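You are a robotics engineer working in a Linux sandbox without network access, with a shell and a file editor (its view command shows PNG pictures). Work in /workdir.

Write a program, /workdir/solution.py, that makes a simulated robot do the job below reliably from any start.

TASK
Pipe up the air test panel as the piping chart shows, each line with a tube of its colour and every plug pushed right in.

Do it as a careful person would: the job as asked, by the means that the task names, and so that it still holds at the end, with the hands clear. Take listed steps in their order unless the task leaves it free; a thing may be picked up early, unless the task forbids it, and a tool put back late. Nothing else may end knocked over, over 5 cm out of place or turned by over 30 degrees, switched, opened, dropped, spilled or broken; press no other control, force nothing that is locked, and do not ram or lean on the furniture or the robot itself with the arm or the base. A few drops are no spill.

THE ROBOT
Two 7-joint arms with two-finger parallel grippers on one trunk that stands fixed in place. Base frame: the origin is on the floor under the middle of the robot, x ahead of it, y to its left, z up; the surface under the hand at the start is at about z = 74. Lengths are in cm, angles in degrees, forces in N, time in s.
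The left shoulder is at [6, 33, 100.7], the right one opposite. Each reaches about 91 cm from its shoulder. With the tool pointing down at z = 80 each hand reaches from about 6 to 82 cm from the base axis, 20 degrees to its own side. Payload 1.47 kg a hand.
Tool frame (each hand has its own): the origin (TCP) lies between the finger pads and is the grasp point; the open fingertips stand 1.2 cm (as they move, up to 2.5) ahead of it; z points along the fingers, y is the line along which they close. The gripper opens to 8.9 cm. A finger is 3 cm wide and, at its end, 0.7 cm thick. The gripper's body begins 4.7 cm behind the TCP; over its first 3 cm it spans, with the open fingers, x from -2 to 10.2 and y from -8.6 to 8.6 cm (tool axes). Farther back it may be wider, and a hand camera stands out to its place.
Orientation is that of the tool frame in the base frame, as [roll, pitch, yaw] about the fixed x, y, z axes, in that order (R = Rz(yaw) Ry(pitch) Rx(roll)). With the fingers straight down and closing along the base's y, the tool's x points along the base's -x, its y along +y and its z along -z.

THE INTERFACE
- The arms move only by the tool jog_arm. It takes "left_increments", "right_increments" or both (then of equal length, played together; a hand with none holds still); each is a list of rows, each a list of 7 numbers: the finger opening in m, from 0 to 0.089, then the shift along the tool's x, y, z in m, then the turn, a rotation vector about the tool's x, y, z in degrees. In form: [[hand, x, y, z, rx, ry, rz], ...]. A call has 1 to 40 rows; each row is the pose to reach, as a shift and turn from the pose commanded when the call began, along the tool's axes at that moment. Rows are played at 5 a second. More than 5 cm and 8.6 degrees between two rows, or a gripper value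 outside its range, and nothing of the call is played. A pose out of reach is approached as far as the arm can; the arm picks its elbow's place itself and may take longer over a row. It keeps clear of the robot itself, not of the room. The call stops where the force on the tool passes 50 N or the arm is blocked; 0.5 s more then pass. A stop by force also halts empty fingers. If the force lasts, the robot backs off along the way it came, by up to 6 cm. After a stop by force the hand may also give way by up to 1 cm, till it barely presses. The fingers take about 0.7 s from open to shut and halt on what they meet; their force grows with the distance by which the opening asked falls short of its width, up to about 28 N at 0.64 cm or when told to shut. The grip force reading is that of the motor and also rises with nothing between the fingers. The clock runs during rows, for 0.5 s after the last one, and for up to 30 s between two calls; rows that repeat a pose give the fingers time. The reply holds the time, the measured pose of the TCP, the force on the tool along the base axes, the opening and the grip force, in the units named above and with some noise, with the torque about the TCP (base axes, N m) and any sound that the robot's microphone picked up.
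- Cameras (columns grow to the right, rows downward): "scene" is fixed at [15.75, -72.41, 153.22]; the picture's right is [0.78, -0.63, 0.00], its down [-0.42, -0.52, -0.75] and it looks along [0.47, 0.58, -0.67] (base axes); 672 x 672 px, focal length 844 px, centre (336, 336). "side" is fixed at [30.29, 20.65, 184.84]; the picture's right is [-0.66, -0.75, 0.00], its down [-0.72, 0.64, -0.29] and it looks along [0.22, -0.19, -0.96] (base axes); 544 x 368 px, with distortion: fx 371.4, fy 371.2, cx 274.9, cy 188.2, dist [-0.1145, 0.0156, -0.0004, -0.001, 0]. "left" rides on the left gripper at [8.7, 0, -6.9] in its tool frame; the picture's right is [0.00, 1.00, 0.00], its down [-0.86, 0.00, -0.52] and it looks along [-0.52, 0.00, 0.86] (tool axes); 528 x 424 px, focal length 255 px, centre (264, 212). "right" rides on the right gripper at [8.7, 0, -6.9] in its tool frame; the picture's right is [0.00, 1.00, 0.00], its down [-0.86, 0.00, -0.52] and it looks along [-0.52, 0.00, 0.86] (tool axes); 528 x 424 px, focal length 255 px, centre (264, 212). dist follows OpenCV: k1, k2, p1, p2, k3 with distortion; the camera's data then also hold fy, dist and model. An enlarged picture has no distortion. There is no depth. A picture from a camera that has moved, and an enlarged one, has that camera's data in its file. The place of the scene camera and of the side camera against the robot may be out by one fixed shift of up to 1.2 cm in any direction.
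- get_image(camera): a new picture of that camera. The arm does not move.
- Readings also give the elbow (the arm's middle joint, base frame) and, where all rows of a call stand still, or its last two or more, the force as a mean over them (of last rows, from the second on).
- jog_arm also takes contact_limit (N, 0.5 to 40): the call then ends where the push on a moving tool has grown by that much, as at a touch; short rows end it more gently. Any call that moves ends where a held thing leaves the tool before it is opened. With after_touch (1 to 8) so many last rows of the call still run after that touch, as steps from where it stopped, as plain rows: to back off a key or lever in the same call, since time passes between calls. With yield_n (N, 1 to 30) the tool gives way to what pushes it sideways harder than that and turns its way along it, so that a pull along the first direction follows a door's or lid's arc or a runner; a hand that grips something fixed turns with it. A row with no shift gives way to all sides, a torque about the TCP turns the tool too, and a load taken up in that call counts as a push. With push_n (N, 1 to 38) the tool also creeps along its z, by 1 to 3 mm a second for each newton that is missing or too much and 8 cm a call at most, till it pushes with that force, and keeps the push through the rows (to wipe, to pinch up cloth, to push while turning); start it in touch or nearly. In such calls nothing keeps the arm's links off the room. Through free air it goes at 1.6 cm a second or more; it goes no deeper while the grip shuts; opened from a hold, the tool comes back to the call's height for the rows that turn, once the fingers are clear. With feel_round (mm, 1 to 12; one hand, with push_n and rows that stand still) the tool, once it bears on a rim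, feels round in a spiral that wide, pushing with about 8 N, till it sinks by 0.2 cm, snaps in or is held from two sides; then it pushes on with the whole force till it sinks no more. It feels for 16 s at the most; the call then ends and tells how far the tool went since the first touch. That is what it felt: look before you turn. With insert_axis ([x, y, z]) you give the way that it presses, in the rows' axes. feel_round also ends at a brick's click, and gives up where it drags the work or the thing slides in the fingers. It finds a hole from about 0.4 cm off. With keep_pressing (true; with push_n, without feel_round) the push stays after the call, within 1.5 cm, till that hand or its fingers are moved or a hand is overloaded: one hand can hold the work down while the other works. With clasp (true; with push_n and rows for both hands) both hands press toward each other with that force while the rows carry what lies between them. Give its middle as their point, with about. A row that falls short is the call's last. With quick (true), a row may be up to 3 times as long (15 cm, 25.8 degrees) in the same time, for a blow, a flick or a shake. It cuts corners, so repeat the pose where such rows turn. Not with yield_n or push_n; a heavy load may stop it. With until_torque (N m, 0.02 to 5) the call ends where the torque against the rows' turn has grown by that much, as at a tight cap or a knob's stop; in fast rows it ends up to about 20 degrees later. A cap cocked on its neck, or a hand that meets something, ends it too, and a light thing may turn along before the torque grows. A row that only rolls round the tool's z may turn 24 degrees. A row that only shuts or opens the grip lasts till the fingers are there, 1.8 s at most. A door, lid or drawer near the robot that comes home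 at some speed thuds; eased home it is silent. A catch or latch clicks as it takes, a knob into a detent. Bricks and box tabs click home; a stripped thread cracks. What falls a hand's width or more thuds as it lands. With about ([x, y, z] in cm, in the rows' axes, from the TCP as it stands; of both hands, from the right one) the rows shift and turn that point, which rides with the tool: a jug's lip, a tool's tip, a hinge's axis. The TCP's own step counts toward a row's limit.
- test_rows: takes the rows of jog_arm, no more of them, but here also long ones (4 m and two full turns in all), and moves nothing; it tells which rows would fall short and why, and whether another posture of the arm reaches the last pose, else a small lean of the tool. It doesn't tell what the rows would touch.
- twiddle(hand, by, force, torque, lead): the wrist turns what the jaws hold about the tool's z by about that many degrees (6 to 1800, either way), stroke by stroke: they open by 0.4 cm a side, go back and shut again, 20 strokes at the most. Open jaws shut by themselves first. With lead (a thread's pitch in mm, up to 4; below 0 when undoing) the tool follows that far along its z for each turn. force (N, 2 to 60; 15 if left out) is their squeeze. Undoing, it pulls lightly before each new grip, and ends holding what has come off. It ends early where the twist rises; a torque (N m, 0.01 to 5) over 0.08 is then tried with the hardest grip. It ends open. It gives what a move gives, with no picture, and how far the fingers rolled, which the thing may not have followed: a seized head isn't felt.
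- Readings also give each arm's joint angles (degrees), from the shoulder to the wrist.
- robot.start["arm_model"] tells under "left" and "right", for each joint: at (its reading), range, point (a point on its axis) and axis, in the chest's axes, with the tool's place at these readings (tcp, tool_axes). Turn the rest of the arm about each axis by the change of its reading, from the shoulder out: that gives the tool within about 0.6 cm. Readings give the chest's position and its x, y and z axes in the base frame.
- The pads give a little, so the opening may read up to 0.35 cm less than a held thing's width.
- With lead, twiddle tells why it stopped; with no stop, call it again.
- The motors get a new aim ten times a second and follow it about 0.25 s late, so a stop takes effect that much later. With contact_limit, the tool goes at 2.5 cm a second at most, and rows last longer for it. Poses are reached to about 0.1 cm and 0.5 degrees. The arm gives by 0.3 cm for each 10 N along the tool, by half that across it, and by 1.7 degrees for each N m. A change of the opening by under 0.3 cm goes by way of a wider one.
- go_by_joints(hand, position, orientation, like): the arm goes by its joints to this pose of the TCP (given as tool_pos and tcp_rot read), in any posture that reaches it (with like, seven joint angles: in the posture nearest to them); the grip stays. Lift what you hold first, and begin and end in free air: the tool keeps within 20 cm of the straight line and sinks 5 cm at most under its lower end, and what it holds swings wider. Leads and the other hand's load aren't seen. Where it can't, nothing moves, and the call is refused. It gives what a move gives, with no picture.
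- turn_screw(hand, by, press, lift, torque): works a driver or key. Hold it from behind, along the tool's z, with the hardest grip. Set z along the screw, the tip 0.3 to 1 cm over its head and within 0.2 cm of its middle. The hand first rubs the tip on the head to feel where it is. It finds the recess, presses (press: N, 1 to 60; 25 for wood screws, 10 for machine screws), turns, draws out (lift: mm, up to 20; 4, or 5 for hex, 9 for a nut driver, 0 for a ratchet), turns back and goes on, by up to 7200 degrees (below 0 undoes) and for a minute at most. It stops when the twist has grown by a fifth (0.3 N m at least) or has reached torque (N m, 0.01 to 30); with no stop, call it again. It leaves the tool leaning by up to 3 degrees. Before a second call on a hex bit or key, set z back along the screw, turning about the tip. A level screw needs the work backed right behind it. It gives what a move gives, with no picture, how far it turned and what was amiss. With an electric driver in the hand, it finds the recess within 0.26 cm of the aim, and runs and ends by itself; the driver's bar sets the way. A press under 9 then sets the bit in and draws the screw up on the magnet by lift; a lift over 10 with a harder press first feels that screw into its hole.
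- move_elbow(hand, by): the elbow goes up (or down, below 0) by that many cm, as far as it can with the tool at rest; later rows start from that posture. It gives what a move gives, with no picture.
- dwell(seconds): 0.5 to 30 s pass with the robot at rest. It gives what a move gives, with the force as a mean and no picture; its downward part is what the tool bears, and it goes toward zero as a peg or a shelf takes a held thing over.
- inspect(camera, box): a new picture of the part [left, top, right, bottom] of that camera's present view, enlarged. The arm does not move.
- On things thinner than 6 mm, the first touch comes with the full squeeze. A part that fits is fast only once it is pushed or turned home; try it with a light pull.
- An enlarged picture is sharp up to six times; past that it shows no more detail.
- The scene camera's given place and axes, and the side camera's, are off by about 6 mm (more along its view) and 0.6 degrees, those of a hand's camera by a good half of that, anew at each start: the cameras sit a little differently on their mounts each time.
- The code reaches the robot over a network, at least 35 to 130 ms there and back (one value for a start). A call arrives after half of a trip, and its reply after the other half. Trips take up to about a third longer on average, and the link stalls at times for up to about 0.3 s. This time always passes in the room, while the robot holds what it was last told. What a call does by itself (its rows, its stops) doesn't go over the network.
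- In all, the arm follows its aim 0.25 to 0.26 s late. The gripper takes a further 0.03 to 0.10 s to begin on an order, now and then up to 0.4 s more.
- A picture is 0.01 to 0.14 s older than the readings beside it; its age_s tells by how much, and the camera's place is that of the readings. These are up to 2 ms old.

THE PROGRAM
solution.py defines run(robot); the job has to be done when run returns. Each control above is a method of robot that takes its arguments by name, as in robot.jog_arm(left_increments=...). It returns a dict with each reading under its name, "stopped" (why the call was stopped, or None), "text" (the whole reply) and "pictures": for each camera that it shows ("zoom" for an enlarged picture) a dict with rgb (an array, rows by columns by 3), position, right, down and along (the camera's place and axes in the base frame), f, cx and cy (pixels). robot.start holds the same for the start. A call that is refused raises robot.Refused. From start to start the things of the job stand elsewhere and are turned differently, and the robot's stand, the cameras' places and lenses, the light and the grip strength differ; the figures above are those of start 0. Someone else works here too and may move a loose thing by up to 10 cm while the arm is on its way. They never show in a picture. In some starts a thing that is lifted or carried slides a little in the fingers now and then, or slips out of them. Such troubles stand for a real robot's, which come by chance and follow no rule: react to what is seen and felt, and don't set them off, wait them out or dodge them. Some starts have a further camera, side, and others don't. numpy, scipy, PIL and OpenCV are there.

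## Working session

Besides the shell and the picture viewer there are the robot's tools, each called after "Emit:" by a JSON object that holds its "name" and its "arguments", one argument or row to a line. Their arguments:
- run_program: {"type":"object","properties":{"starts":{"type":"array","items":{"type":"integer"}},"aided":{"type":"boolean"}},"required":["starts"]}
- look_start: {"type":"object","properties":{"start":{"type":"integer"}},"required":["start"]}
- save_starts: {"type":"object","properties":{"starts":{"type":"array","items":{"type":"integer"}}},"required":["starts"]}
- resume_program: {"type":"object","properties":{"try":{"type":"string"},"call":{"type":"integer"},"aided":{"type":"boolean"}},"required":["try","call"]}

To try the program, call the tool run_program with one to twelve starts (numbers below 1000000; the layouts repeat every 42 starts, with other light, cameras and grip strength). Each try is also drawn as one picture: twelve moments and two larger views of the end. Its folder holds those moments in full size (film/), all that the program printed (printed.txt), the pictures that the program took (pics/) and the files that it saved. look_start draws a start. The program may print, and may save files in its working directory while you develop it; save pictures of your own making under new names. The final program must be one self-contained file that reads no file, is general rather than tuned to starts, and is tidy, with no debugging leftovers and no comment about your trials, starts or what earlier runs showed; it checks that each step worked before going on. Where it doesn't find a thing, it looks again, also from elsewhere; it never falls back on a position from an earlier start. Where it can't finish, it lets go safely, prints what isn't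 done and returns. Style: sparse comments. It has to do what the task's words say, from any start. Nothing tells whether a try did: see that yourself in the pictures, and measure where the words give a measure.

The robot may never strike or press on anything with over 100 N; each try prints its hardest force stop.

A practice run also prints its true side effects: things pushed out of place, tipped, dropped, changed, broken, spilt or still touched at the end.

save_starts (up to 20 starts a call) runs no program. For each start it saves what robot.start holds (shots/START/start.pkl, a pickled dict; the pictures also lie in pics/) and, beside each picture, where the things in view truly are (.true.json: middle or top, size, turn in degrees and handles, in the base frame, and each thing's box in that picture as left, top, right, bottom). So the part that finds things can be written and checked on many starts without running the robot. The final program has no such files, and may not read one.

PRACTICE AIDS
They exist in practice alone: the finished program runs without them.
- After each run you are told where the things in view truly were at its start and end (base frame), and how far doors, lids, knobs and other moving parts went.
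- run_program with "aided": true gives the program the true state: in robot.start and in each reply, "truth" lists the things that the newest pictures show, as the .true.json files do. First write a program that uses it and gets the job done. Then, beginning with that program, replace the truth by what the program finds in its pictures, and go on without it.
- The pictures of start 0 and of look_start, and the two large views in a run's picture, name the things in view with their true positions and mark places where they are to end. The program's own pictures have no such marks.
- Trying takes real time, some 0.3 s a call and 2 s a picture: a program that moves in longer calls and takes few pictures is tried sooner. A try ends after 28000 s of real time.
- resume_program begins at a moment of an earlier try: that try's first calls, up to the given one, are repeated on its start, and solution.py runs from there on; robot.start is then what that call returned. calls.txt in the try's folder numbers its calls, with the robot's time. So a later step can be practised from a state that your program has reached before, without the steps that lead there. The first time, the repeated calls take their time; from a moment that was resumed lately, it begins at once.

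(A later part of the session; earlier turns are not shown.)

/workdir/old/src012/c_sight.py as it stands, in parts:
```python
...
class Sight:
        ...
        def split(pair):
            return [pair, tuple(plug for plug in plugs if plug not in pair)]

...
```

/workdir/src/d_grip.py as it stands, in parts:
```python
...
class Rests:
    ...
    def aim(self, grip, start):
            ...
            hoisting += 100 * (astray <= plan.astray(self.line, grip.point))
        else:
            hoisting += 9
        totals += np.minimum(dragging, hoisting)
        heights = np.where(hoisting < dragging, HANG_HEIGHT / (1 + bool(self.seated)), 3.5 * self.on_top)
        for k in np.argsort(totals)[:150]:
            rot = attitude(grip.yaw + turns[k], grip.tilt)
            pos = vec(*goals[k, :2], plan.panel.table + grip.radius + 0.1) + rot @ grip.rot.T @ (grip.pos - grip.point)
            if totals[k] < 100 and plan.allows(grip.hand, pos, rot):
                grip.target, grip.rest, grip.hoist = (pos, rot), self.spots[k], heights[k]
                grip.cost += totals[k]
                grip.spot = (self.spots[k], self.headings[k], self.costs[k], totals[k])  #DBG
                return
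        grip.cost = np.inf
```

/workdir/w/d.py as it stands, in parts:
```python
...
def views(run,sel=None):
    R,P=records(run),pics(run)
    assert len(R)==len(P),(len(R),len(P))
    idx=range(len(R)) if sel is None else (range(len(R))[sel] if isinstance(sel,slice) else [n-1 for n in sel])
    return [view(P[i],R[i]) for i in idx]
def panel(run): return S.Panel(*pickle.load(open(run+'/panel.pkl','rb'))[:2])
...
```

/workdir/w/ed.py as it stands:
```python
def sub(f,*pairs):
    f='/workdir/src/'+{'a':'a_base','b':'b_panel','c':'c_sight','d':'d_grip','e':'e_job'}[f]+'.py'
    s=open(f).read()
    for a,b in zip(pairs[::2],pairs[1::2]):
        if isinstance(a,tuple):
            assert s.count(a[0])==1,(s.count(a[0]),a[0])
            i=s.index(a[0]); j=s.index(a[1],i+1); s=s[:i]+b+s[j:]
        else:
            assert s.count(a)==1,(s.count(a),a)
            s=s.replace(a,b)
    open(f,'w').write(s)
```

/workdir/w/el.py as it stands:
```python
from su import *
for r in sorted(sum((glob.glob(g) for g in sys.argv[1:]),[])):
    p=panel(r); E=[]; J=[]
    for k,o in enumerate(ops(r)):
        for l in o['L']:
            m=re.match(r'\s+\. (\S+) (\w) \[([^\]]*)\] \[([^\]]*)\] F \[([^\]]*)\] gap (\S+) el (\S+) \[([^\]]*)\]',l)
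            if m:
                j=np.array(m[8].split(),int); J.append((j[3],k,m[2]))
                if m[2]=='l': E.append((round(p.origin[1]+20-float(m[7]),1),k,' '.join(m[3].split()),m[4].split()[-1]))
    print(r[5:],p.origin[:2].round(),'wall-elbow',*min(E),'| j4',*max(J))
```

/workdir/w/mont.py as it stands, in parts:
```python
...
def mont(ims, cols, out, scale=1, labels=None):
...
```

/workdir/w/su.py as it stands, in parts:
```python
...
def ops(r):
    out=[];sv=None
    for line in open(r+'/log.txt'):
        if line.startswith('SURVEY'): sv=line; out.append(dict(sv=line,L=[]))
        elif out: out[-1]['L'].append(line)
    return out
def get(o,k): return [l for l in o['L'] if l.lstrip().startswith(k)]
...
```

Emit:
{"name": "run_program", "arguments": {
  "starts": [2399,2477,2516,2535,2589,2623,2654,2705,2743,2801,2835,2884]
}}

```text
start 2399: the program ran to its end; ended at 1211 s after 696 calls; force stops 0; side effects: none; picture: runs/034_start2399/film.png
truly, at the start (base frame, cm): black air tube middle [52.6, 10.8, 74.4]; black plug middle [62.6, 17.5, 74.7], turned -68.0 degrees; black plug middle [64.5, 13.0, 74.7], turned -68.0 degrees; white air tube middle [49.2, 41.3, 74.4]; white plug middle [61.2, 40.7, 74.7], turned -105.0 degrees; white plug middle [60.0, 36.0, 74.7], turned -105.0 degrees; blue air tube middle [52.5, -15.1, 74.9]; blue plug middle [57.8, -5.1, 74.7], turned 162.0 degrees; blue plug middle [60.1, -6.3, 74.9], turned 131.0 degrees; white air tube middle [50.3, -15.2, 74.9]; white plug middle [62.0, -18.3, 74.7], turned -117.0 degrees; white plug middle [59.5, -23.2, 74.7], turned -119.0 degrees; blue air tube middle [48.4, 19.6, 74.4]; blue plug middle [58.0, 26.9, 74.7], turned -64.0 degrees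; blue plug middle [60.1, 22.5, 74.7], turned -64.0 degrees; red air tube middle [48.3, -24.4, 74.4]
truly, at the end (base frame, cm): black air tube middle [61.4, 30.3, 77.8]; black plug middle [70.4, 44.5, 78.8], turned -89.0 degrees; black plug middle [70.4, 16.0, 78.8], turned -92.0 degrees; white air tube middle [59.1, 18.1, 76.8]; white plug middle [70.4, 24.5, 78.8], turned -90.0 degrees; white plug middle [70.4, 11.6, 78.8], turned -91.0 degrees; blue air tube middle [59.5, -10.1, 76.9]; blue plug middle [70.4, -18.5, 78.8], turned 89.0 degrees; blue plug middle [70.4, -1.6, 78.8], turned 91.0 degrees; white air tube middle [61.3, -11.4, 78.0]; white plug middle [70.4, 2.8, 78.8], turned -89.0 degrees; white plug middle [70.4, -25.5, 78.8], turned -91.0 degrees; blue air tube middle [61.4, 21.4, 77.1]; blue plug middle [70.4, 35.5, 78.8], turned -88.0 degrees; blue plug middle [70.4, 7.2, 78.8], turned -91.0 degrees; red air tube middle [61.8, -21.1, 77.6]
All seven lines are piped.

start 2477: the program ran to its end; ended at 1487 s after 902 calls; force stops 1, the hardest at 50 N; side effects: none; picture: runs/034_start2477/film.png
truly, at the start (base frame, cm): black air tube middle [35.3, 9.3, 74.4]; black plug middle [47.1, 11.4, 74.7], turned -91.0 degrees; black plug middle [47.0, 6.6, 74.7], turned -91.0 degrees; white air tube middle [34.5, 32.9, 74.4]; white plug middle [46.4, 34.6, 74.7], turned -93.0 degrees; white plug middle [46.1, 29.8, 74.7], turned -93.0 degrees; blue air tube middle [29.0, -8.4, 74.6]; blue plug middle [40.2, -5.0, 74.7], turned -83.0 degrees; blue plug middle [40.7, -6.9, 74.7], turned -74.0 degrees; white air tube middle [29.9, -15.7, 74.6]; white plug middle [41.6, -17.9, 74.7], turned -111.0 degrees; white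 plug middle [40.0, -22.1, 74.7], turned -110.0 degrees; blue air tube middle [37.4, 22.1, 74.4]; blue plug middle [49.4, 21.0, 74.7], turned -107.0 degrees; blue plug middle [48.0, 16.4, 74.7], turned -107.0 degrees; red air tube middle [40.6, -24.5, 74.4]
truly, at the end (base frame, cm): black air tube middle [46.5, 25.3, 77.2]; black plug middle [55.4, 39.4, 78.8], turned -88.0 degrees; black plug middle [55.4, 11.0, 78.8], turned -92.0 degrees; white air tube middle [44.1, 13.1, 77.2]; white plug middle [55.4, 19.5, 78.8], turned -90.0 degrees; white plug middle [55.4, 6.6, 78.8], turned -90.0 degrees; blue air tube middle [44.4, -15.2, 77.5]; blue plug middle [55.4, -23.5, 78.8], turned 90.0 degrees; blue plug middle [55.4, -6.6, 78.8], turned 90.0 degrees; white air tube middle [46.3, -16.2, 78.0]; white plug middle [55.4, -2.3, 78.8], turned -89.0 degrees; white plug middle [55.4, -30.5, 78.8], turned -92.0 degrees; blue air tube middle [46.4, 16.3, 77.4]; blue plug middle [55.4, 30.4, 78.8], turned -89.0 degrees; blue plug middle [55.4, 2.2, 78.8], turned -91.0 degrees; red air tube middle [47.3, -26.4, 77.9]
All seven lines are piped.

start 2516: the program ran to its end; ended at 1192 s after 693 calls; force stops 0; side effects: none; picture: runs/034_start2516/film.png
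truly, at the start (base frame, cm): black air tube middle [55.6, 7.9, 74.6]; black plug middle [66.8, 11.6, 74.7], turned -83.0 degrees; black plug middle [67.4, 6.8, 74.7], turned -83.0 degrees; white air tube middle [53.8, 32.3, 74.4]; white plug middle [65.7, 30.6, 74.7], turned -110.0 degrees; white plug middle [64.0, 26.0, 74.7], turned -110.0 degrees; blue air tube middle [46.1, -5.0, 74.8]; blue plug middle [57.5, -5.3, 75.0], turned 96.0 degrees; blue plug middle [56.5, -10.1, 74.7], turned 57.0 degrees; white air tube middle [58.3, -29.9, 75.1]; white plug middle [67.0, -22.1, 74.7], turned 139.0 degrees; white plug middle [68.4, -24.4, 74.8], turned 111.0 degrees; blue air tube middle [46.0, 12.5, 74.4]; blue plug middle [57.7, 15.0, 74.7], turned -90.0 degrees; blue plug middle [57.8, 10.2, 74.7], turned -90.0 degrees; red air tube middle [54.4, -29.8, 74.8]
truly, at the end (base frame, cm): black air tube middle [61.4, 25.3, 77.3]; black plug middle [70.4, 39.4, 78.8], turned -88.0 degrees; black plug middle [70.4, 11.0, 78.8], turned -92.0 degrees; white air tube middle [59.0, 13.1, 77.2]; white plug middle [70.4, 19.5, 78.8], turned -90.0 degrees; white plug middle [70.4, 6.6, 78.8], turned -90.0 degrees; blue air tube middle [59.4, -15.1, 77.6]; blue plug middle [70.4, -23.5, 78.8], turned 90.0 degrees; blue plug middle [70.4, -6.6, 78.8], turned 90.0 degrees; white air tube middle [61.6, -16.4, 77.2]; white plug middle [70.4, -30.5, 78.8], turned 89.0 degrees; white plug middle [70.4, -2.3, 78.8], turned 92.0 degrees; blue air tube middle [61.3, 16.3, 77.4]; blue plug middle [70.4, 30.4, 78.8], turned -88.0 degrees; blue plug middle [70.4, 2.2, 78.8], turned -92.0 degrees; red air tube middle [62.0, -26.0, 77.5]
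All seven lines are piped.

start 2535: the program ran to its end; ended at 1067 s after 655 calls; force stops 0; side effects: none; picture: runs/034_start2535/film.png
truly, at the start (base frame, cm): black air tube middle [42.8, 17.2, 74.4]; black plug middle [54.7, 18.9, 74.7], turned -93.0 degrees; black plug middle [54.4, 14.1, 74.7], turned -94.0 degrees; white air tube middle [36.9, 39.0, 74.4]; white plug middle [48.2, 34.9, 74.7], turned -122.0 degrees; white plug middle [45.7, 30.8, 74.7], turned -122.0 degrees; blue air tube middle [41.6, -3.6, 74.6]; blue plug middle [50.1, -12.1, 74.7], turned 59.0 degrees; blue plug middle [53.5, -6.8, 74.8], turned 63.0 degrees; white air tube middle [36.6, -18.3, 74.4]; white plug middle [48.0, -14.5, 74.7], turned -84.0 degrees; white plug middle [48.5, -19.3, 74.7], turned -83.0 degrees; blue air tube middle [39.1, 29.6, 74.4]; blue plug middle [50.3, 25.1, 74.7], turned -124.0 degrees; blue plug middle [47.6, 21.1, 74.7], turned -123.0 degrees; red air tube middle [45.4, -10.3, 74.4]
truly, at the end (base frame, cm): black air tube middle [51.4, 30.2, 77.8]; black plug middle [60.4, 44.5, 78.8], turned -89.0 degrees; black plug middle [60.4, 16.0, 78.8], turned -91.0 degrees; white air tube middle [49.1, 18.1, 76.9]; white plug middle [60.4, 24.5, 78.8], turned -90.0 degrees; white plug middle [60.4, 11.6, 78.8], turned -91.0 degrees; blue air tube middle [49.4, -10.0, 77.1]; blue plug middle [60.4, -1.6, 78.8], turned -90.0 degrees; blue plug middle [60.4, -18.5, 78.8], turned -90.0 degrees; white air tube middle [51.4, -11.4, 77.7]; white plug middle [60.4, 2.8, 78.8], turned -89.0 degrees; white plug middle [60.4, -25.5, 78.8], turned -91.0 degrees; blue air tube middle [51.4, 21.4, 77.2]; blue plug middle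 [60.4, 35.4, 78.8], turned -88.0 degrees; blue plug middle [60.4, 7.2, 78.8], turned -92.0 degrees; red air tube middle [52.2, -21.2, 77.0]
All seven lines are piped.

start 2589: the program ran to its end; ended at 1519 s after 951 calls; force stops 0; side effects: none; picture: runs/034_start2589/film.png
truly, at the start (base frame, cm): black air tube middle [37.6, 1.4, 74.6]; black plug middle [47.2, 8.2, 74.7], turned -67.0 degrees; black plug middle [48.9, 5.2, 74.7], turned -59.0 degrees; white air tube middle [31.1, 25.9, 74.4]; white plug middle [42.9, 27.7, 74.7], turned -93.0 degrees; white plug middle [42.7, 22.9, 74.7], turned -93.0 degrees; blue air tube middle [35.7, -14.9, 74.4]; blue plug middle [47.5, -12.6, 74.7], turned -91.0 degrees; blue plug middle [47.5, -17.4, 74.7], turned -91.0 degrees; white air tube middle [37.0, -29.1, 74.6]; white plug middle [47.4, -23.5, 74.7], turned -73.0 degrees; white plug middle [48.6, -26.6, 74.7], turned -66.0 degrees; blue air tube middle [36.7, 19.8, 74.4]; blue plug middle [49.0, 19.4, 74.7], turned -115.0 degrees; blue plug middle [47.0, 15.1, 74.7], turned -115.0 degrees; red air tube middle [31.7, -34.8, 74.5]
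truly, at the end (base frame, cm): black air tube middle [46.4, 20.3, 78.1]; black plug middle [55.4, 6.0, 78.8], turned 89.0 degrees; black plug middle [55.4, 34.5, 78.8], turned 91.0 degrees; white air tube middle [44.1, 8.2, 76.7]; white plug middle [55.4, 14.5, 78.8], turned -90.0 degrees; white plug middle [55.4, 1.6, 78.7], turned -90.0 degrees; blue air tube middle [44.4, -20.1, 76.9]; blue plug middle [55.4, -11.6, 78.8], turned -90.0 degrees; blue plug middle [55.4, -28.5, 78.8], turned -90.0 degrees; white air tube middle [46.3, -21.3, 78.3]; white plug middle [55.4, -35.5, 78.8], turned 89.0 degrees; white plug middle [55.4, -7.2, 78.8], turned 91.0 degrees; blue air tube middle [46.3, 11.0, 77.4]; blue plug middle [55.4, 25.4, 78.8], turned -88.0 degrees; blue plug middle [55.4, -2.7, 78.8], turned -92.0 degrees; red air tube middle [47.0, -31.0, 77.4]
All seven lines are piped.

start 2623: the program ran to its end; ended at 1092 s after 663 calls; force stops 0; side effects: none; picture: runs/034_start2623/film.png
truly, at the start (base frame, cm): black air tube middle [50.7, 17.2, 75.0]; black plug middle [58.8, 8.8, 74.7], turned 47.0 degrees; black plug middle [54.6, 6.6, 74.7], turned 16.0 degrees; white air tube middle [43.4, 28.6, 74.4]; white plug middle [54.3, 33.5, 74.7], turned -77.0 degrees; white plug middle [55.4, 28.8, 74.7], turned -77.0 degrees; blue air tube middle [43.6, -5.0, 74.6]; blue plug middle [54.2, -9.7, 74.7], turned -126.0 degrees; blue plug middle [53.2, -12.1, 74.7], turned -116.0 degrees; white air tube middle [50.7, -20.7, 74.4]; white plug middle [62.6, -18.8, 74.7], turned -92.0 degrees; white plug middle [62.4, -23.6, 74.7], turned -92.0 degrees; blue air tube middle [49.8, 16.2, 74.4]; blue plug middle [58.3,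 25.3, 74.7], turned -55.0 degrees; blue plug middle [61.8, 18.7, 74.7], turned -66.0 degrees; red air tube middle [45.9, -39.4, 74.4]
truly, at the end (base frame, cm): black air tube middle [56.5, 25.3, 77.6]; black plug middle [65.4, 11.1, 78.8], turned 88.0 degrees; black plug middle [65.4, 39.5, 78.8], turned 91.0 degrees; white air tube middle [54.0, 13.2, 77.3]; white plug middle [65.4, 19.5, 78.8], turned -90.0 degrees; white plug middle [65.4, 6.6, 78.8], turned -91.0 degrees; blue air tube middle [54.4, -15.3, 77.2]; blue plug middle [65.4, -23.5, 78.8], turned 90.0 degrees; blue plug middle [65.4, -6.6, 78.8], turned 90.0 degrees; white air tube middle [56.3, -16.3, 77.9]; white plug middle [65.4, -2.2, 78.8], turned -89.0 degrees; white plug middle [65.4, -30.4, 78.8], turned -92.0 degrees; blue air tube middle [56.3, 16.4, 77.4]; blue plug middle [65.4, 30.4, 78.8], turned -88.0 degrees; blue plug middle [65.4, 2.3, 78.8], turned -92.0 degrees; red air tube middle [57.0, -26.0, 77.2]
All seven lines are piped.

start 2654: the program ran to its end; ended at 1157 s after 725 calls; force stops 0; side effects: none; picture: runs/034_start2654/film.png
truly, at the start (base frame, cm): black air tube middle [43.6, 16.5, 74.9]; black plug middle [53.9, 11.6, 74.8], turned 72.0 degrees; black plug middle [50.9, 7.5, 74.7], turned 33.0 degrees; white air tube middle [37.0, 29.7, 74.5]; white plug middle [47.8, 33.9, 74.9], turned 118.0 degrees; white plug middle [48.4, 30.6, 74.7], turned 88.0 degrees; blue air tube middle [42.5, -3.3, 75.2]; blue plug middle [53.0, -7.7, 74.7], turned 75.0 degrees; blue plug middle [51.1, -11.0, 74.8], turned 41.0 degrees; white air tube middle [34.6, -17.5, 74.4]; white plug middle [46.6, -16.1, 74.7], turned -95.0 degrees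; white plug middle [46.2, -20.9, 74.7], turned -95.0 degrees; blue air tube middle [38.6, 18.7, 74.6]; blue plug middle [49.9, 22.2, 74.7], turned -81.0 degrees; blue plug middle [50.1, 20.4, 74.7], turned -72.0 degrees; red air tube middle [31.2, -26.8, 74.4]
truly, at the end (base frame, cm): black air tube middle [51.5, 25.3, 77.7]; black plug middle [60.4, 11.0, 78.8], turned 88.0 degrees; black plug middle [60.4, 39.5, 78.8], turned 92.0 degrees; white air tube middle [49.0, 13.1, 77.4]; white plug middle [60.4, 6.6, 78.8], turned 90.0 degrees; white plug middle [60.4, 19.5, 78.8], turned 90.0 degrees; blue air tube middle [49.5, -15.2, 76.9]; blue plug middle [60.4, -23.5, 78.8], turned 90.0 degrees; blue plug middle [60.4, -6.6, 78.8], turned 90.0 degrees; white air tube middle [51.4, -16.4, 77.6]; white plug middle [60.4, -2.2, 78.8], turned -89.0 degrees; white plug middle [60.4, -30.5, 78.8], turned -91.0 degrees; blue air tube middle [51.3, 16.3, 77.7]; blue plug middle [60.4, 30.5, 78.8], turned -88.0 degrees; blue plug middle [60.4, 2.2, 78.8], turned -91.0 degrees; red air tube middle [52.0, -26.0, 77.3]
All seven lines are piped.

start 2705: the program ran to its end; ended at 1038 s after 637 calls; force stops 0; side effects: none; picture: runs/034_start2705/film.png
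truly, at the start (base frame, cm): black air tube middle [45.9, 7.9, 74.9]; black plug middle [57.8, 8.1, 74.7], turned -102.0 degrees; black plug middle [56.8, 3.4, 74.7], turned -101.0 degrees; white air tube middle [43.8, 20.7, 74.4]; white plug middle [54.6, 26.0, 74.7], turned -75.0 degrees; white plug middle [55.8, 21.4, 74.7], turned -75.0 degrees; blue air tube middle [37.1, -14.4, 74.9]; blue plug middle [48.8, -15.7, 74.7], turned -106.0 degrees; blue plug middle [48.5, -17.0, 75.3], turned -95.0 degrees; white air tube middle [44.1, -20.4, 74.4]; white plug middle [56.3, -18.7, 74.7], turned -107.0 degrees; white plug middle [54.8, -23.1, 74.7], turned -108.0 degrees; blue air tube middle [30.0, 7.1, 74.3]; blue plug middle [41.4, 10.8, 74.7], turned -84.0 degrees; blue plug middle [42.0, 6.1, 74.7], turned -84.0 degrees; red air tube middle [45.4, -43.8, 74.4]
truly, at the end (base frame, cm): black air tube middle [51.4, 20.2, 77.3]; black plug middle [60.4, 34.4, 78.8], turned -88.0 degrees; black plug middle [60.4, 6.0, 78.8], turned -92.0 degrees; white air tube middle [49.0, 8.1, 77.2]; white plug middle [60.4, 14.5, 78.8], turned -90.0 degrees; white plug middle [60.4, 1.6, 78.8], turned -91.0 degrees; blue air tube middle [49.3, -20.1, 77.7]; blue plug middle [60.4, -11.6, 78.8], turned -90.0 degrees; blue plug middle [60.4, -28.5, 78.8], turned -90.0 degrees; white air tube middle [52.3, -22.6, 77.5]; white plug middle [60.4, -7.3, 78.8], turned -87.0 degrees; white plug middle [60.4, -35.5, 78.8], turned -91.0 degrees; blue air tube middle [51.3, 11.3, 77.4]; blue plug middle [60.4, 25.4, 78.8], turned -88.0 degrees; blue plug middle [60.4, -2.8, 78.8], turned -92.0 degrees; red air tube middle [52.1, -30.2, 77.2]
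All seven lines are piped.

start 2743: the program ran to its end; ended at 1237 s after 799 calls; force stops 0; side effects: none; picture: runs/034_start2743/film.png
truly, at the start (base frame, cm): black air tube middle [33.3, 11.9, 74.6]; black plug middle [44.8, 10.5, 74.9], turned 90.0 degrees; black plug middle [44.1, 8.1, 74.7], turned 63.0 degrees; white air tube middle [32.9, 25.1, 74.4]; white plug middle [44.8, 27.1, 74.7], turned -92.0 degrees; white plug middle [44.5, 22.8, 75.4], turned -89.0 degrees; blue air tube middle [40.1, -13.6, 74.4]; blue plug middle [51.7, -10.5, 74.7], turned -86.0 degrees; blue plug middle [52.0, -15.3, 74.7], turned -86.0 degrees; white air tube middle [32.5, -21.3, 74.4]; white plug middle [44.0, -24.7, 74.7], turned -118.0 degrees; white plug middle [41.8, -29.0, 74.7], turned -118.0 degrees; blue air tube middle [40.9, 22.3, 74.7]; blue plug middle [52.5, 20.7, 74.7], turned 88.0 degrees; blue plug middle [51.4, 17.8, 74.9], turned 59.0 degrees; red air tube middle [37.7, -33.7, 74.4]
truly, at the end (base frame, cm): black air tube middle [46.4, 20.2, 78.3]; black plug middle [55.4, 6.0, 78.8], turned 90.0 degrees; black plug middle [55.4, 34.5, 78.8], turned 91.0 degrees; white air tube middle [44.1, 8.1, 76.7]; white plug middle [55.4, 14.5, 78.8], turned -90.0 degrees; white plug middle [55.4, 1.6, 78.8], turned -91.0 degrees; blue air tube middle [44.5, -20.0, 76.5]; blue plug middle [55.4, -11.6, 78.8], turned -90.0 degrees; blue plug middle [55.4, -28.5, 78.8], turned -91.0 degrees; white air tube middle [46.3, -21.0, 77.8]; white plug middle [55.4, -7.2, 78.8], turned -89.0 degrees; white plug middle [55.4, -35.4, 78.8], turned -92.0 degrees; blue air tube middle [46.3, 11.3, 77.8]; blue plug middle [55.4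, 25.4, 78.8], turned -88.0 degrees; blue plug middle [55.4, -2.8, 78.8], turned -91.0 degrees; red air tube middle [46.7, -31.4, 77.8]
All seven lines are piped.

start 2801: the program ran to its end; ended at 1262 s after 742 calls; force stops 0; side effects: none; picture: runs/034_start2801/film.png
truly, at the start (base frame, cm): black air tube middle [51.5, 12.4, 74.4]; black plug middle [62.5, 17.2, 74.7], turned -78.0 degrees; black plug middle [63.5, 12.5, 74.7], turned -78.0 degrees; white air tube middle [44.9, 31.3, 74.4]; white plug middle [54.8, 38.0, 74.7], turned -67.0 degrees; white plug middle [56.7, 33.6, 74.7], turned -67.0 degrees; blue air tube middle [51.6, 0.7, 74.8]; blue plug middle [63.5, -1.4, 74.7], turned -112.0 degrees; blue plug middle [61.3, -6.5, 74.7], turned -113.0 degrees; white air tube middle [54.1, -11.2, 74.4]; white plug middle [65.7, -14.2, 74.7], turned -116.0 degrees; white plug middle [63.6, -18.6, 74.7], turned -116.0 degrees; blue air tube middle [51.0, 27.2, 74.4]; blue plug middle [63.0, 28.6, 74.7], turned -121.0 degrees; blue plug middle [60.6, 24.5, 74.7], turned -121.0 degrees; red air tube middle [45.5, -24.3, 74.4]
truly, at the end (base frame, cm): black air tube middle [61.4, 30.3, 77.4]; black plug middle [70.4, 44.4, 78.8], turned -89.0 degrees; black plug middle [70.4, 16.0, 78.8], turned -92.0 degrees; white air tube middle [59.1, 18.2, 77.1]; white plug middle [70.4, 24.5, 78.8], turned -90.0 degrees; white plug middle [70.4, 11.6, 78.8], turned -91.0 degrees; blue air tube middle [59.4, -10.2, 77.2]; blue plug middle [70.4, -1.6, 78.8], turned -89.0 degrees; blue plug middle [70.4, -18.5, 78.8], turned -90.0 degrees; white air tube middle [61.5, -11.4, 77.1]; white plug middle [70.4, 2.7, 78.8], turned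 -89.0 degrees; white plug middle [70.4, -25.5, 78.8], turned -92.0 degrees; blue air tube middle [61.7, 20.8, 77.1]; blue plug middle [70.4, 35.4, 78.8], turned -89.0 degrees; blue plug middle [70.4, 7.2, 78.8], turned -92.0 degrees; red air tube middle [62.1, -21.0, 77.0]
All seven lines are piped.

start 2835: the program ran to its end; ended at 1433 s after 874 calls; force stops 0; side effects: none; picture: runs/034_start2835/film.png
truly, at the start (base frame, cm): black air tube middle [42.1, 4.3, 74.4]; black plug middle [54.1, 4.1, 74.7], turned -103.0 degrees; black plug middle [53.0, -0.6, 74.7], turned -103.0 degrees; white air tube middle [48.0, 15.6, 74.4]; white plug middle [57.1, 23.5, 74.7], turned -61.0 degrees; white plug middle [59.4, 19.3, 74.7], turned -61.0 degrees; blue air tube middle [47.8, -23.6, 74.4]; blue plug middle [58.2, -17.6, 74.7], turned -72.0 degrees; blue plug middle [59.7, -22.2, 74.7], turned -72.0 degrees; white air tube middle [45.2, -31.3, 74.6]; white plug middle [56.3, -26.7, 74.7], turned -77.0 degrees; white plug middle [56.6, -29.4, 74.7], turned -68.0 degrees; blue air tube middle [50.4, 2.9, 75.1]; blue plug middle [59.3, 11.0, 74.7], turned -65.0 degrees; blue plug middle [61.2, 6.7, 74.7], turned -65.0 degrees; red air tube middle [46.8, -37.3, 74.6]
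truly, at the end (base frame, cm): black air tube middle [56.5, 15.2, 77.2]; black plug middle [65.4, 29.4, 78.8], turned -89.0 degrees; black plug middle [65.4, 1.0, 78.8], turned -91.0 degrees; white air tube middle [54.1, 3.1, 77.0]; white plug middle [65.4, 9.5, 78.8], turned -90.0 degrees; white plug middle [65.4, -3.4, 78.8], turned -90.0 degrees; blue air tube middle [54.4, -25.3, 77.0]; blue plug middle [65.4, -16.6, 78.8], turned -90.0 degrees; blue plug middle [65.4, -33.5, 78.8], turned -90.0 degrees; white air tube middle [56.4, -26.2, 77.4]; white plug middle [65.4, -12.3, 78.8], turned -88.0 degrees; white plug middle [65.4, -40.5, 78.8], turned -92.0 degrees; blue air tube middle [56.4, 5.9, 77.2]; blue plug middle [65.4, 20.4, 78.8], turned -88.0 degrees; blue plug middle [65.4, -7.8, 78.8], turned -91.0 degrees; red air tube middle [56.8, -36.3, 77.5]
All seven lines are piped.

start 2884: the program ran to its end; ended at 1271 s after 814 calls; force stops 0; side effects: none; picture: runs/034_start2884/film.png
truly, at the start (base frame, cm): black air tube middle [32.6, -1.7, 74.4]; black plug middle [43.3, 3.8, 74.7], turned -74.0 degrees; black plug middle [44.6, -0.9, 74.7], turned -74.0 degrees; white air tube middle [39.3, 22.2, 74.4]; white plug middle [51.2, 20.8, 74.7], turned -108.0 degrees; white plug middle [49.7, 16.2, 74.7], turned -108.0 degrees; blue air tube middle [38.2, -23.1, 74.4]; blue plug middle [49.6, -19.5, 74.7], turned -84.0 degrees; blue plug middle [50.2, -24.2, 74.7], turned -84.0 degrees; white air tube middle [33.9, -29.5, 74.6]; white plug middle [45.3, -27.8, 74.9], turned 104.0 degrees; white plug middle [45.1, -32.7, 74.7], turned 69.0 degrees; blue air tube middle [34.3, 11.6, 74.4]; blue plug middle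 [46.3, 12.3, 74.7], turned -98.0 degrees; blue plug middle [45.6, 7.6, 74.7], turned -98.0 degrees; red air tube middle [38.8, -36.7, 74.4]
truly, at the end (base frame, cm): black air tube middle [46.8, 14.4, 76.7]; black plug middle [55.4, 29.4, 78.8], turned -88.0 degrees; black plug middle [55.4, 1.0, 78.8], turned -90.0 degrees; white air tube middle [48.5, 0.1, 76.8]; white plug middle [55.4, 9.4, 78.8], turned -88.0 degrees; white plug middle [55.4, -3.4, 78.8], turned -91.0 degrees; blue air tube middle [44.3, -25.3, 77.7]; blue plug middle [55.4, -16.6, 78.8], turned -89.0 degrees; blue plug middle [55.4, -33.5, 78.8], turned -90.0 degrees; white air tube middle [46.5, -26.4, 77.2]; white plug middle [55.4, -40.5, 78.8], turned 89.0 degrees; white plug middle [55.4, -12.3, 78.8], turned 92.0 degrees; blue air tube middle [47.3, 7.3, 77.3]; blue plug middle [55.4, 20.4, 78.8], turned -89.0 degrees; blue plug middle [55.4, -7.7, 78.8], turned -93.0 degrees; red air tube middle [46.9, -36.0, 77.4]
All seven lines are piped.
```

```bash
cd /workdir && ./py w/su.py 'runs/034*' | sed -e 's/\[lower end\]/L/g'; ./py w/el.py 'runs/034_*' | awk '{printf "%s ",$5}'
```

```text
2399 1211.3 OK 0:AIR2L 1:E(n20) 2:SHUT0 3:D!the_sleeve(n50)[RESEAT][EASE] 4:OPEN1 5:C~tu 6:C(n40) 7:CUP0 8:VAC^ 9:DOWN0 10:B 11:A2 12:UP 13:OUT0 14:IN^ 15:-
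2477 1486.7 OK 0:OUT2 1:IN 2:DOWN0 3:B 4:CUP0 5:VAC 6:AIR2 7:E 8:OPEN0 9:CL 10:SHUT~st 11:UP~tuL 12:UP!go_in0(n47)[EMPTY] 13:SHUT~st 14:UP0L 15:A 16:D~tu!on_something 17:D~tu[HOIST] 18:SHUT~tu!the_tubeL 19:D~st[HOIST] 20:SHUT0 21:D~tu[passed its] 22:D 23:-
2516 1191.9 OK 0:OUT1L 1:IN 2:OPEN!on_something 3:OPEN~tu[HOIST] 4:C0 5:OPEN 6:E0 7:AIR^ 8:D~tu[HOIST] 9:D~stL[HOIST] 10:CUP0 11:VAC^ 12:DOWN0 13:B 14:SHUT0 15:D 16:UP^0 17:A 18:-
2535 1067.3 OK 0:AIR2 1:E 2:VAC2 3:CUP 4:DOWN2 5:B 6:UP0 7:A 8:OUT0 9:IN 10:SHUT^0 11:D 12:OPEN~tu 13:OPEN0 14:C~tu[thud] 15:C~tu 16:C[thud] 17:-
2589 1518.6 OK 0:AIR2L 1:EL 2:SHUT^0 3:D 4:OPEN~tu!on_something 5:OPEN~tu[HOIST] 6:CUP~tu[HOIST] 7:DOWN2L 8:B[ELBOW] 9:UP0[ELBOW] 10:CUP~tu[ELBOW][HOIST] 11:A^[ELBOW] 12:OUT~stL[ELBOW][HOIST] 13:CUP^0[ELBOW] 14:VAC 15:IN0[ELBOW] 16:OUT[ELBOW] 17:OPEN~st 18:OPEN~st 19:OPEN!on_somethingL 20:OPEN~st[HOIST] 21:C~st 22:OPEN0L 23:C~tu 24:C~st 25:C 26:-
2623 1092.0 OK 0:E1L 1:AIR 2:CUP0 3:VAC 4:OUT1 5:IN 6:DOWN0 7:B 8:UP^0 9:SHUT~tu 10:A!was_seen 11:A~tu 12:A^ 13:OPEN0 14:C 15:SHUT0 16:D~tu 17:D 18:-
2654 1157.1 OK 0:AIR0L[TUG] 1:E 2:SHUT1(n14) 3:D 4:OPEN~tu 5:OPEN0 6:C~tu 7:C 8:OUT2 9:IN~tu[TUG] 10:IN 11:CUP0 12:VAC^ 13:DOWN^0 14:B(n14) 15:UP~tu[HOIST] 16:UP~stL[HOIST] 17:UP0 18:A 19:-
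2705 1038.2 OK 0:IN1 1:OUT 2:DOWN0 3:B 4:UP^0 5:A 6:D~tu 7:E0 8:AIR 9:OPEN^0 10:C~tu 11:C 12:CUP^0 13:VAC^ 14:SHUT0 15:D^ 16:-
2743 1237.2 OK 0:UP2L[ELBOW] 1:A[ELBOW] 2:SHUT0(n14) 3:D 4:AIR2 5:E 6:OPEN^0 7:C~tu 8:C 9:CUP0 10:VAC^!on_something[EASE] 11:VAC~tu 12:VAC~tu 13:VAC^ 14:OUT~tu[ELBOW][HOIST] 15:OUT!on_somethingL[ELBOW] 16:DOWN1 17:B~tu[ELBOW] 18:B[ELBOW] 19:OUT^0[ELBOW] 20:IN^[ELBOW] 21:-
2801 1261.6 OK 0:AIR0 1:E 2:OPEN0(n19) 3:C 4:CUP0 5:VAC 6:B0 7:DOWN 8:OUT0 9:IN~tu!on_something 10:IN~tu 11:IN 12:UP0 13:A!go_in(n44)(nosnap)[EMPTY] 14:A 15:SHUT~tu 16:SHUT0 17:D 18:-
2835 1432.8 OK 0:C1 1:OPEN~tu 2:OPEN~st 3:OPEN 4:AIR0 5:E^ 6:VAC2 7:CUP~tu 8:CUP~tu 9:CUP~tu 10:CUP 11:OUT2 12:IN 13:SHUT^0 14:D~tu 15:D^!the_sleeve(n14)[EMPTY] 16:D~tu 17:D 18:DOWN~tu 19:DOWN0 20:B 21:UP~tu 22:UP0 23:A 24:-
2884 1271.2 OK 0:C1L 1:OPEN 2:AIR0 3:E^ 4:OUT1 5:IN~tu 6:IN~st 7:IN 8:VAC2 9:CUP(n23)(nosnap)[RESEAT] 10:DOWN0 11:B~tu 12:B~tu 13:B 14:UP^0 15:A!was_seen 16:A 17:SHUT~tu 18:SHUT0 19:D 20:-
27.8 16.0 19.1 26.1 11.9 20.5 18.3 15.3 11.5 25.7 12.4 11.6 
```

```bash
cd /workdir && J=1 ./py w/op.py 034 2477:21 | cut -c1-190 | grep -v -e CLOSE -e other | head -22; cat w/nu.py
```

```text
== 2477 21
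HANDLE 1370.4 <blue [44.39 -8.14 74.65] y63.4 p0.0 L1.00> VALVE D right tries 3
 fitted <blue [44.32 -8.16 74.65] y62.9 p-0.0 L1.00> []
 direct <sleeve DIRECT right [44.19 -8.42 74.65] y63 t15.0 open2.4 a-0.3 rooms[1.95 0.38] entry[-0.89 0.46] c9.4>
 grip <tube shift right [ 38.26 -18.48 74.65] y56 t0.0 open2.1 a-11.9 rooms[1.95 1.95] entry[0. 0.] c5.5>
 . 1388.5 r 38.1 -18.6 78.7 | -180 0 55 | F -1 -1 -0 g2.1 [ 27 -1 -3 153 0 28 -32]
 . 1391.1 r 38.3 -18.5 76.5 | -180 0 55 | F -0 -0 0 g2.1 [ 27 4 -3 153 1 24 -32]
 down [ 0.03 -0.06 -0.01] [-0.07 -0.04 0.34]
 . 1393.6 r 38.3 -18.5 76.5 | -180 0 55 | F -0 0 0 g0.56 [ 27 4 -3 153 1 24 -32]
 pinched 0.56
 gap 0.56
 shift to [ 34.45 -16.95 76.25] (array([41.04, -6.96, 74.65]), 59.91790821571512, 1.8666666666666667, 3.515591419923731)
 . 1394.6 r 38.3 -18.7 77.8 | -180 0 55 | F -0 1 -0 g0.56 [ 26 1 -3 153 0 26 -32]
 . 1395.4 r 38.3 -18.7 77.8 | -180 0 55 | F 0 -0 -0 g0.56 [ 27 1 -3 153 0 26 -32]
 . 1397.7 r 34.4 -17.1 77.5 | -180 0 52 | F 1 -1 0 g0.56 [ 29 -3 0 158 0 24 -23]
 . 1399.3 r 34.3 -17.1 76.5 | -180 0 52 | F -1 0 0 g0.56 [ 29 -1 0 159 0 22 -23] 'stopped': 'stopped in row 4 (right hand): the force on the tool passed its limit
 . 1400.7 r 34.3 -17.1 76.5 | -180 0 52 | F 0 -0 0 g2.54 [ 29 -1 0 159 0 22 -23]
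 . 1404.7 r 34.4 -17.1 85 | -180 0 52 | F 1 0 -1 g2.54 [ 29 -17 0 156 0 42 -23]
 . 1408.5 r 34.4 -17.1 92.9 | -180 0 52 | F -0 -1 -0 g8.88 [ 29 -26 1 148 0 58 -23]
 . 1410.2 r 33.7 -22.5 112.2 | -180 -14 -0 | F 1 0 0 g8.88 [ 26 -45 0 132 -6 80 26]
 . 1412.4 l 33.8 22.6 112.2 | 180 -14 -0 | F 0 0 1 g8.86 [ 26 -45 -1 132 -6 80 26]
from su import *
for a in sys.argv[2:]:
    st,ks=a.split(':'); O=ops(f'runs/{sys.argv[1]}_start{st}')
    for k in eval('['+ks+']'):
        o=O[k]; g=get(o,'grip'); print('==',st,k,g and ' '.join(re.findall(r' (left|right) .* (t\d+).* (a\S+) ',g[0])[0]), [re.sub(r' +',' ',h[h.index('tip')+4:].strip()) for h in get(o,'HELD')]); s=''
        for l in o['L']:
            if l.lstrip().startswith('nudge'):
                a,b=[np.array(x.split(),float) for x in re.findall(r'\[([^\]]*)\]',l)]; s+='%.2f/%.1f/%.1f:%.0f,%.0f,%.0f  '%(*a,-b[0],*b[1:])
            elif l.startswith('    .') and 'snap' in l: s+='SNAP '
            elif 'PUSHED' in l or 'RESEAT' in l: s+='| '
        print(s)
```

```bash
cd /workdir && ./py - <<'EOF'
from ed import *
sub('d','''            if totals[k] < 100 and plan.allows''','''            pos[2] = max(pos[2], plan.panel.table + 0.3 - (plan.HULL @ rot[2]).min())
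            if totals[k] < 100 and plan.allows''')
EOF
./py w/nu.py 034 2399:3,6 2477:12 2801:13 2835:15 2884:9 | cut -c1-760; ./py - <<'EOF'
from su import *
ims=[];lab=[]
for st,k in ((2399,2),(2399,3),(2399,6),(2477,12),(2801,13),(2835,15),(2884,9),(2399,1)):
    r=f'runs/034_start{st}'; o=ops(r)[k]; v=views(r,[int(get(o,'HELD')[0].split()[2])])[0]; ims.append(v.rgb[:,:,::-1].copy()); lab.append(f'{st}:{k}')
    print(st,k,get(o,'fitted')[0].strip()[7:-3],get(o,'grip')[0].split('] y')[1].strip(),get(o,'down')[0].strip(),get(o,'gap')[0].strip())
mont(ims,4,'/tmp/a.png',.6,lab)
EOF
```

```text
== 2399 3 right t15 a-0.3 ['[69.88 -1.59 78.63] []']
-0.30/-0.1/0.0:-0,-0,0  -0.02/0.1/-0.1:6,-1,1  -0.04/0.1/-0.3:11,-1,1  0.14/-0.1/0.5:3,-1,-2  -0.27/-0.0/0.6:-0,-0,-0  -0.38/0.1/0.4:0,-0,-0  -0.32/-0.0/0.3:-0,0,0  0.05/-0.0/0.2:7,-2,2  -0.03/-0.1/-0.3:0,-0,0  -0.30/0.0/-0.2:0,-0,-0  -0.03/0.1/-0.3:5,-1,1  -0.03/0.1/-0.5:9,-0,2  0.20/-0.1/0.8:-0,-0,-0  -0.40/-0.0/0.7:-0,-0,-0  0.15/-0.1/0.6:5,-1,1  0.51/-0.0/0.6:6,-1,2  -0.09/0.1/-0.5:0,-0,-0  -0.42/-0.0/-0.6:0,-0,-0  -0.02/0.0/-0.7:6,-1,1  0.01/0.1/-0.9:13,-2,1  0.07/0.2/0.2:4,-1,-0  -0.05/0.3/0.3:0,0,-0  -0.35/0.2/0.1:-0,-0,-0  -0.35/0.3/0.0:-1,-0,-0  0.05/0.3/-0.1:3,-0,1  0.08/0.3/-0.2:11,-1,1  0.08/-0.2/0.2:3,1,-1  -0.30/-0.4/0.1:0,0,-0  -0.22/-0.3/0.1:-0,-0,-0  0.10/-0.2/0.0:4,-0,1  0.08/-0.2/-0.2:9,-1,2  0.12/-0.2/1.1:2,0,-2  -0.37/-0.0/1.0:-0
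== 2399 6 right t15 a-0.3 ['[70.02 2.77 78.84] []']
-0.44/-0.0/-0.0:0,-0,-0  0.15/0.1/-0.0:5,-2,2  0.22/0.0/-0.0:10,-4,4  0.07/-0.1/0.3:1,-0,-0  -0.33/-0.0/0.3:0,-0,-0  0.07/0.1/0.3:4,-1,1  0.08/0.2/0.2:12,-3,2  0.26/-0.0/-0.0:-1,1,3  -0.37/-0.1/-0.4:0,-1,0  -0.35/-0.1/-0.4:-0,-0,-0  -0.32/-0.1/-0.3:-0,-0,0  0.05/0.1/-0.3:4,-1,1  0.06/0.2/-0.4:10,-2,2  0.04/-0.2/0.8:2,0,-0  -0.20/-0.1/0.8:-0,-0,-0  -0.38/0.0/0.6:-0,-1,-0  0.05/0.0/0.6:4,-1,0  0.06/0.1/0.5:13,-4,3  0.35/-0.0/0.0:1,-1,4  -0.45/-0.2/-0.9:0,-1,-0  -0.39/-0.1/-0.6:0,-0,-0  0.06/0.1/-0.8:6,-2,1  0.06/0.1/-0.8:13,-3,2  0.22/0.0/0.1:2,-1,-1  -0.34/0.2/0.1:0,-1,-0  -0.34/0.2/0.1:0,-1,0  -0.34/0.2/0.0:-0,-1,-0  0.06/0.4/-0.0:7,-2,2  -0.01/-0.3/0.1:0,-0,-0  -0.42/-0.3/-0.0:0,-0,-0  0.06/-0.2/-0.0:4,-1,0  0.47/-0.0/0.0:3,2,0  0.76/-0.0/0.0:3,2,1 
== 2477 12 left t15 a-0.3 ['[54.65 19.46 78.54] []']
-0.37/-0.1/0.1:-0,0,-0  0.05/-0.0/-0.0:5,-1,1  0.12/-0.0/-0.2:12,-0,2  0.24/-0.0/0.5:0,0,-3  -0.38/0.1/0.4:0,0,-0  -0.39/0.1/0.3:0,0,-1  0.18/-0.0/0.2:3,-0,1  0.20/-0.0/0.2:12,-0,5  0.12/-0.0/0.2:6,0,7  -0.24/0.1/-0.5:0,0,0  -0.38/0.0/-0.3:0,-0,-0  0.01/-0.0/-0.4:5,0,1  0.02/-0.0/-0.5:11,1,3  0.11/-0.0/0.6:2,-1,-3  -0.17/0.1/0.8:-0,-0,-1  -0.28/-0.0/0.8:0,0,-0  -0.42/-0.0/0.6:-0,-0,-0  0.16/0.1/0.5:2,-1,-1  0.36/-0.1/0.5:3,-1,-2  0.47/-0.1/0.5:8,-1,-1  0.38/-0.0/0.2:1,-1,8  -0.57/0.1/-0.9:0,0,-1  -0.37/0.0/-0.7:0,-0,0  -0.37/0.0/-0.6:-0,-0,-0  -0.02/0.0/-0.8:6,1,1  -0.06/0.2/0.2:-0,0,-0  -0.24/0.2/0.0:-0,0,0  0.02/0.3/-0.1:4,-0,1  0.01/0.3/-0.2:9,-0,2  0.23/-0.1/0.1:0,2,-2  -0.37/-0.3/0.2:-0,0,-0  -0.36/-0.3/0.1:-0,-0,-0  -0.33/-0.3/0.0:-0,-0,-0  0.0
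== 2801 13 left t15 a-0.3 ['[69.87 11.44 78.71] []']
-0.34/0.1/0.0:-0,0,-0  0.09/0.1/-0.2:4,2,-0  0.41/0.1/-0.1:6,3,-0  0.22/0.1/0.6:-5,2,-3  -0.68/-0.2/0.4:0,0,0  -0.40/-0.1/0.2:-0,0,-0  -0.39/-0.1/0.2:2,0,0  -0.37/-0.1/0.1:15,1,3  -0.36/-0.1/-0.3:16,1,3  -0.36/-0.1/-0.3:15,0,2  -0.36/-0.1/-0.3:16,-1,2  -0.36/-0.1/-0.3:16,-1,2  -0.26/-0.1/-0.7:25,0,2  0.30/0.1/1.1:15,-0,3  0.26/0.2/1.1:3,-0,0  -0.18/0.3/0.8:-0,0,0  -0.38/0.0/0.7:-0,0,0  0.18/-0.0/0.6:3,0,1  0.19/-0.1/0.5:10,1,3  0.17/0.1/-0.5:0,0,-0  -0.35/0.1/-0.6:0,0,-0  -0.36/0.1/-0.5:0,0,-0  0.26/0.0/-0.7:0,0,-0  0.64/0.0/-0.6:0,0,0  0.92/0.0/-0.6:-0,-0,-0  1.31/-0.0/-0.6:1,0,-0  1.30/-0.1/-0.8:9,1,2  1.36/-0.1/-1.0:18,1,2  1.40/-0.1/-1.2:22,1,0  1.83/-0.2/-1.1:22,2,-0  1.88/-0.1/-1.1:33,4,3  1.80/0.1/-0.5:1,-1,-2  1.63/0.1/-0.5:-0,0,-1  1.43/0.1/
== 2835 15 right t15 a-0.3 ['[ 64.9 -16.59 78.87] []']
-0.40/0.1/-0.1:3,-1,1  -0.41/0.1/-0.1:1,1,-1  -0.32/0.1/-0.1:3,1,-2  -0.33/0.0/0.0:2,3,-1  0.15/0.0/-0.0:4,2,-0  0.33/0.0/-0.0:10,1,2  0.33/-0.1/0.3:-3,3,-5  -0.13/-0.1/0.6:-9,2,-4  -0.82/-0.0/0.2:-0,-0,-0  -0.77/0.1/-0.4:17,-1,2  -0.64/0.1/-0.4:22,-0,2  -0.41/0.1/-0.4:22,-0,2  -0.29/0.1/-0.3:22,1,2  1.80/-0.4/0.7:9,0,1  
== 2884 9 right t15 a-0.8 ['[ 54.63 -27.51 78.65] []']
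-0.37/-0.0/0.0:-0,-0,-0  0.02/0.0/-0.1:5,-0,2  0.01/0.0/-0.2:12,-0,4  0.26/-0.0/0.4:0,0,-1  -0.24/-0.0/0.4:-0,-0,-1  -0.43/-0.1/0.3:0,-0,-0  0.26/0.0/0.4:0,-0,-0  0.47/0.0/0.4:5,-0,3  0.72/0.0/0.3:7,-0,5  0.92/0.0/0.3:12,-0,4  0.93/0.0/0.3:17,-0,2  1.16/0.0/0.1:21,-0,1  1.30/0.0/0.1:24,1,-0  1.37/0.0/0.1:-2,1,-12  1.37/0.0/0.1:2,1,-8  1.37/0.0/0.1:-5,-1,-9  | 1.37/0.0/0.1:-0,-1,-3  | 1.41/0.0/-0.1:10,-1,3  SNAP 1.67/0.0/-0.1:12,-1,3  1.68/0.0/-0.1:18,0,3  1.67/0.0/-0.1:1,1,-4  1.67/0.0/0.1:-4,2,0  | 1.67/0.0/0.1:1,0,0  
2399 2 <blue [57.3  -4.36 74.63] y73.6 p-0.0 L1.00> 74 t15.0 open2.4 a-0.3 rooms[1.95 0.9 ] entry[0. 0.] c2.8> down [ 0.02  0.1  -0.02] [ 0.16 -0.21  0.75] gap 1.38
2399 3 <blue [49.36 -9.22 74.63] y93.8 p-0.0 L1.00> 94 t15.0 open2.3 a-0.3 rooms[1.01 1.95] entry[0. 0.] c1.6> down [-0.   -0.04  0.35] [-0.7 -0.3  0.5] gap 1.38
2399 6 <white [57.92 -8.78 75.06] y64.2 p-14.7 L0.98> 64 t15.0 open2.9 a-0.3 rooms[1.95 1.95] entry[0. 0.] c1.7> down [-0.05 -0.11  0.08] [ 0.02  0.12 -0.17] gap 1.35
2477 12 <white [41.47 36.97 74.65] y5.1 p-0.0 L0.85> 5 t15.0 open2.9 a-0.3 rooms[1.95 1.95] entry[0. 0.] c0.7> down [-0.13 -0.06 -0.05] [-0.49 -0.16  0.63] gap 1.39
2801 13 <white [50.47 12.24 74.78] y-74.0 p-6.2 L0.90> -74 t15.0 open2.8 a-0.3 rooms[1.95 1.48] entry[0. 0.] c1.4> down [ 0.02  0.02 -0.05] [ 0.19  0.17 -0.08] gap 1.4
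2835 15 <blue [ 55.15 -19.16  74.66] y58.3 p0.0 L0.80> 58 t15.0 open2.9 a-0.3 rooms[1.95 1.95] entry[ 1.01 -1.21] c2.4> down [0.15 0.1  0.13] [3.03 0.48 1.6 ] gap 1.35
2884 9 <yellow [ 42.46 -40.03  75.66] y42.8 p28.8 L0.92> 43 t15.0 open2.9 a-0.8 rooms[1.95 1.95] entry[0. 0.] c1.6> down [-0.06  0.01 -0.07] [-0.71 -0.17  0.62] gap 1.4
2399 1 <red [ 63.29 -21.69  74.8 ] y44.6 p-7.6 L1.00> 45 t15.0 open2.9 a-0.3 rooms[1.95 1.95] entry[0. 0.] c1.3> down [-0.    0.06  0.03] [ 0.12  0.02 -0.01] gap 1.36
```

View /tmp/a.png

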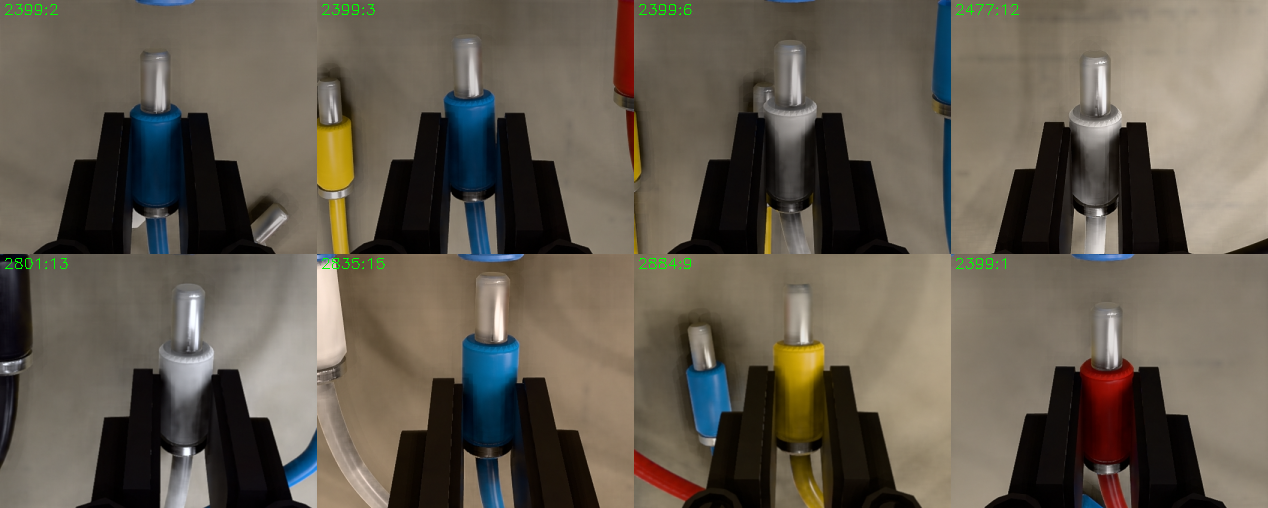

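```bash
cd /workdir && ./py - <<'EOF'
from su import *
from collections import Counter
F=Counter();G=Counter();Y=Counter()
for r in sorted(sum((glob.glob(f'runs/{x}_*') for x in ('020','023','024','032','034')),[])):
    for k,o in enumerate(ops(r)):
        N=[]
        for l in o['L']:
            if l.lstrip().startswith('nudge'):
                a,b=[np.array(x.split(),float) for x in re.findall(r'\[([^\]]*)\]',l)]; N.append((a[0],-b[0],b[1]))
            elif 'snap' in l and l.startswith('    .') or 'PUSHED' in l: break
        for i in range(2,len(N)-1):
            if N[i][1]>6.4 and N[i][0]<0.56 and N[i+1][1]<N[i][1]-2 and N[i-1][1]>1.5 and N[i-1][1]<6.6:
                F[round(N[i][0]-N[i-1][0],1)]+=1; G[round(N[i][0],1)]+=1; Y[round(abs(N[i][2]))]+=1
for c in (F,G,Y): print(sorted(c.items()))
EOF
```

```text
[(0.0, 60), (0.1, 11), (0.2, 4), (0.3, 1), (0.4, 3), (0.6, 1)]
[(0.0, 11), (0.1, 38), (0.2, 17), (0.3, 4), (0.4, 2), (0.5, 6), (0.6, 2)]
[(0, 25), (1, 34), (2, 12), (3, 7), (4, 2)]
```

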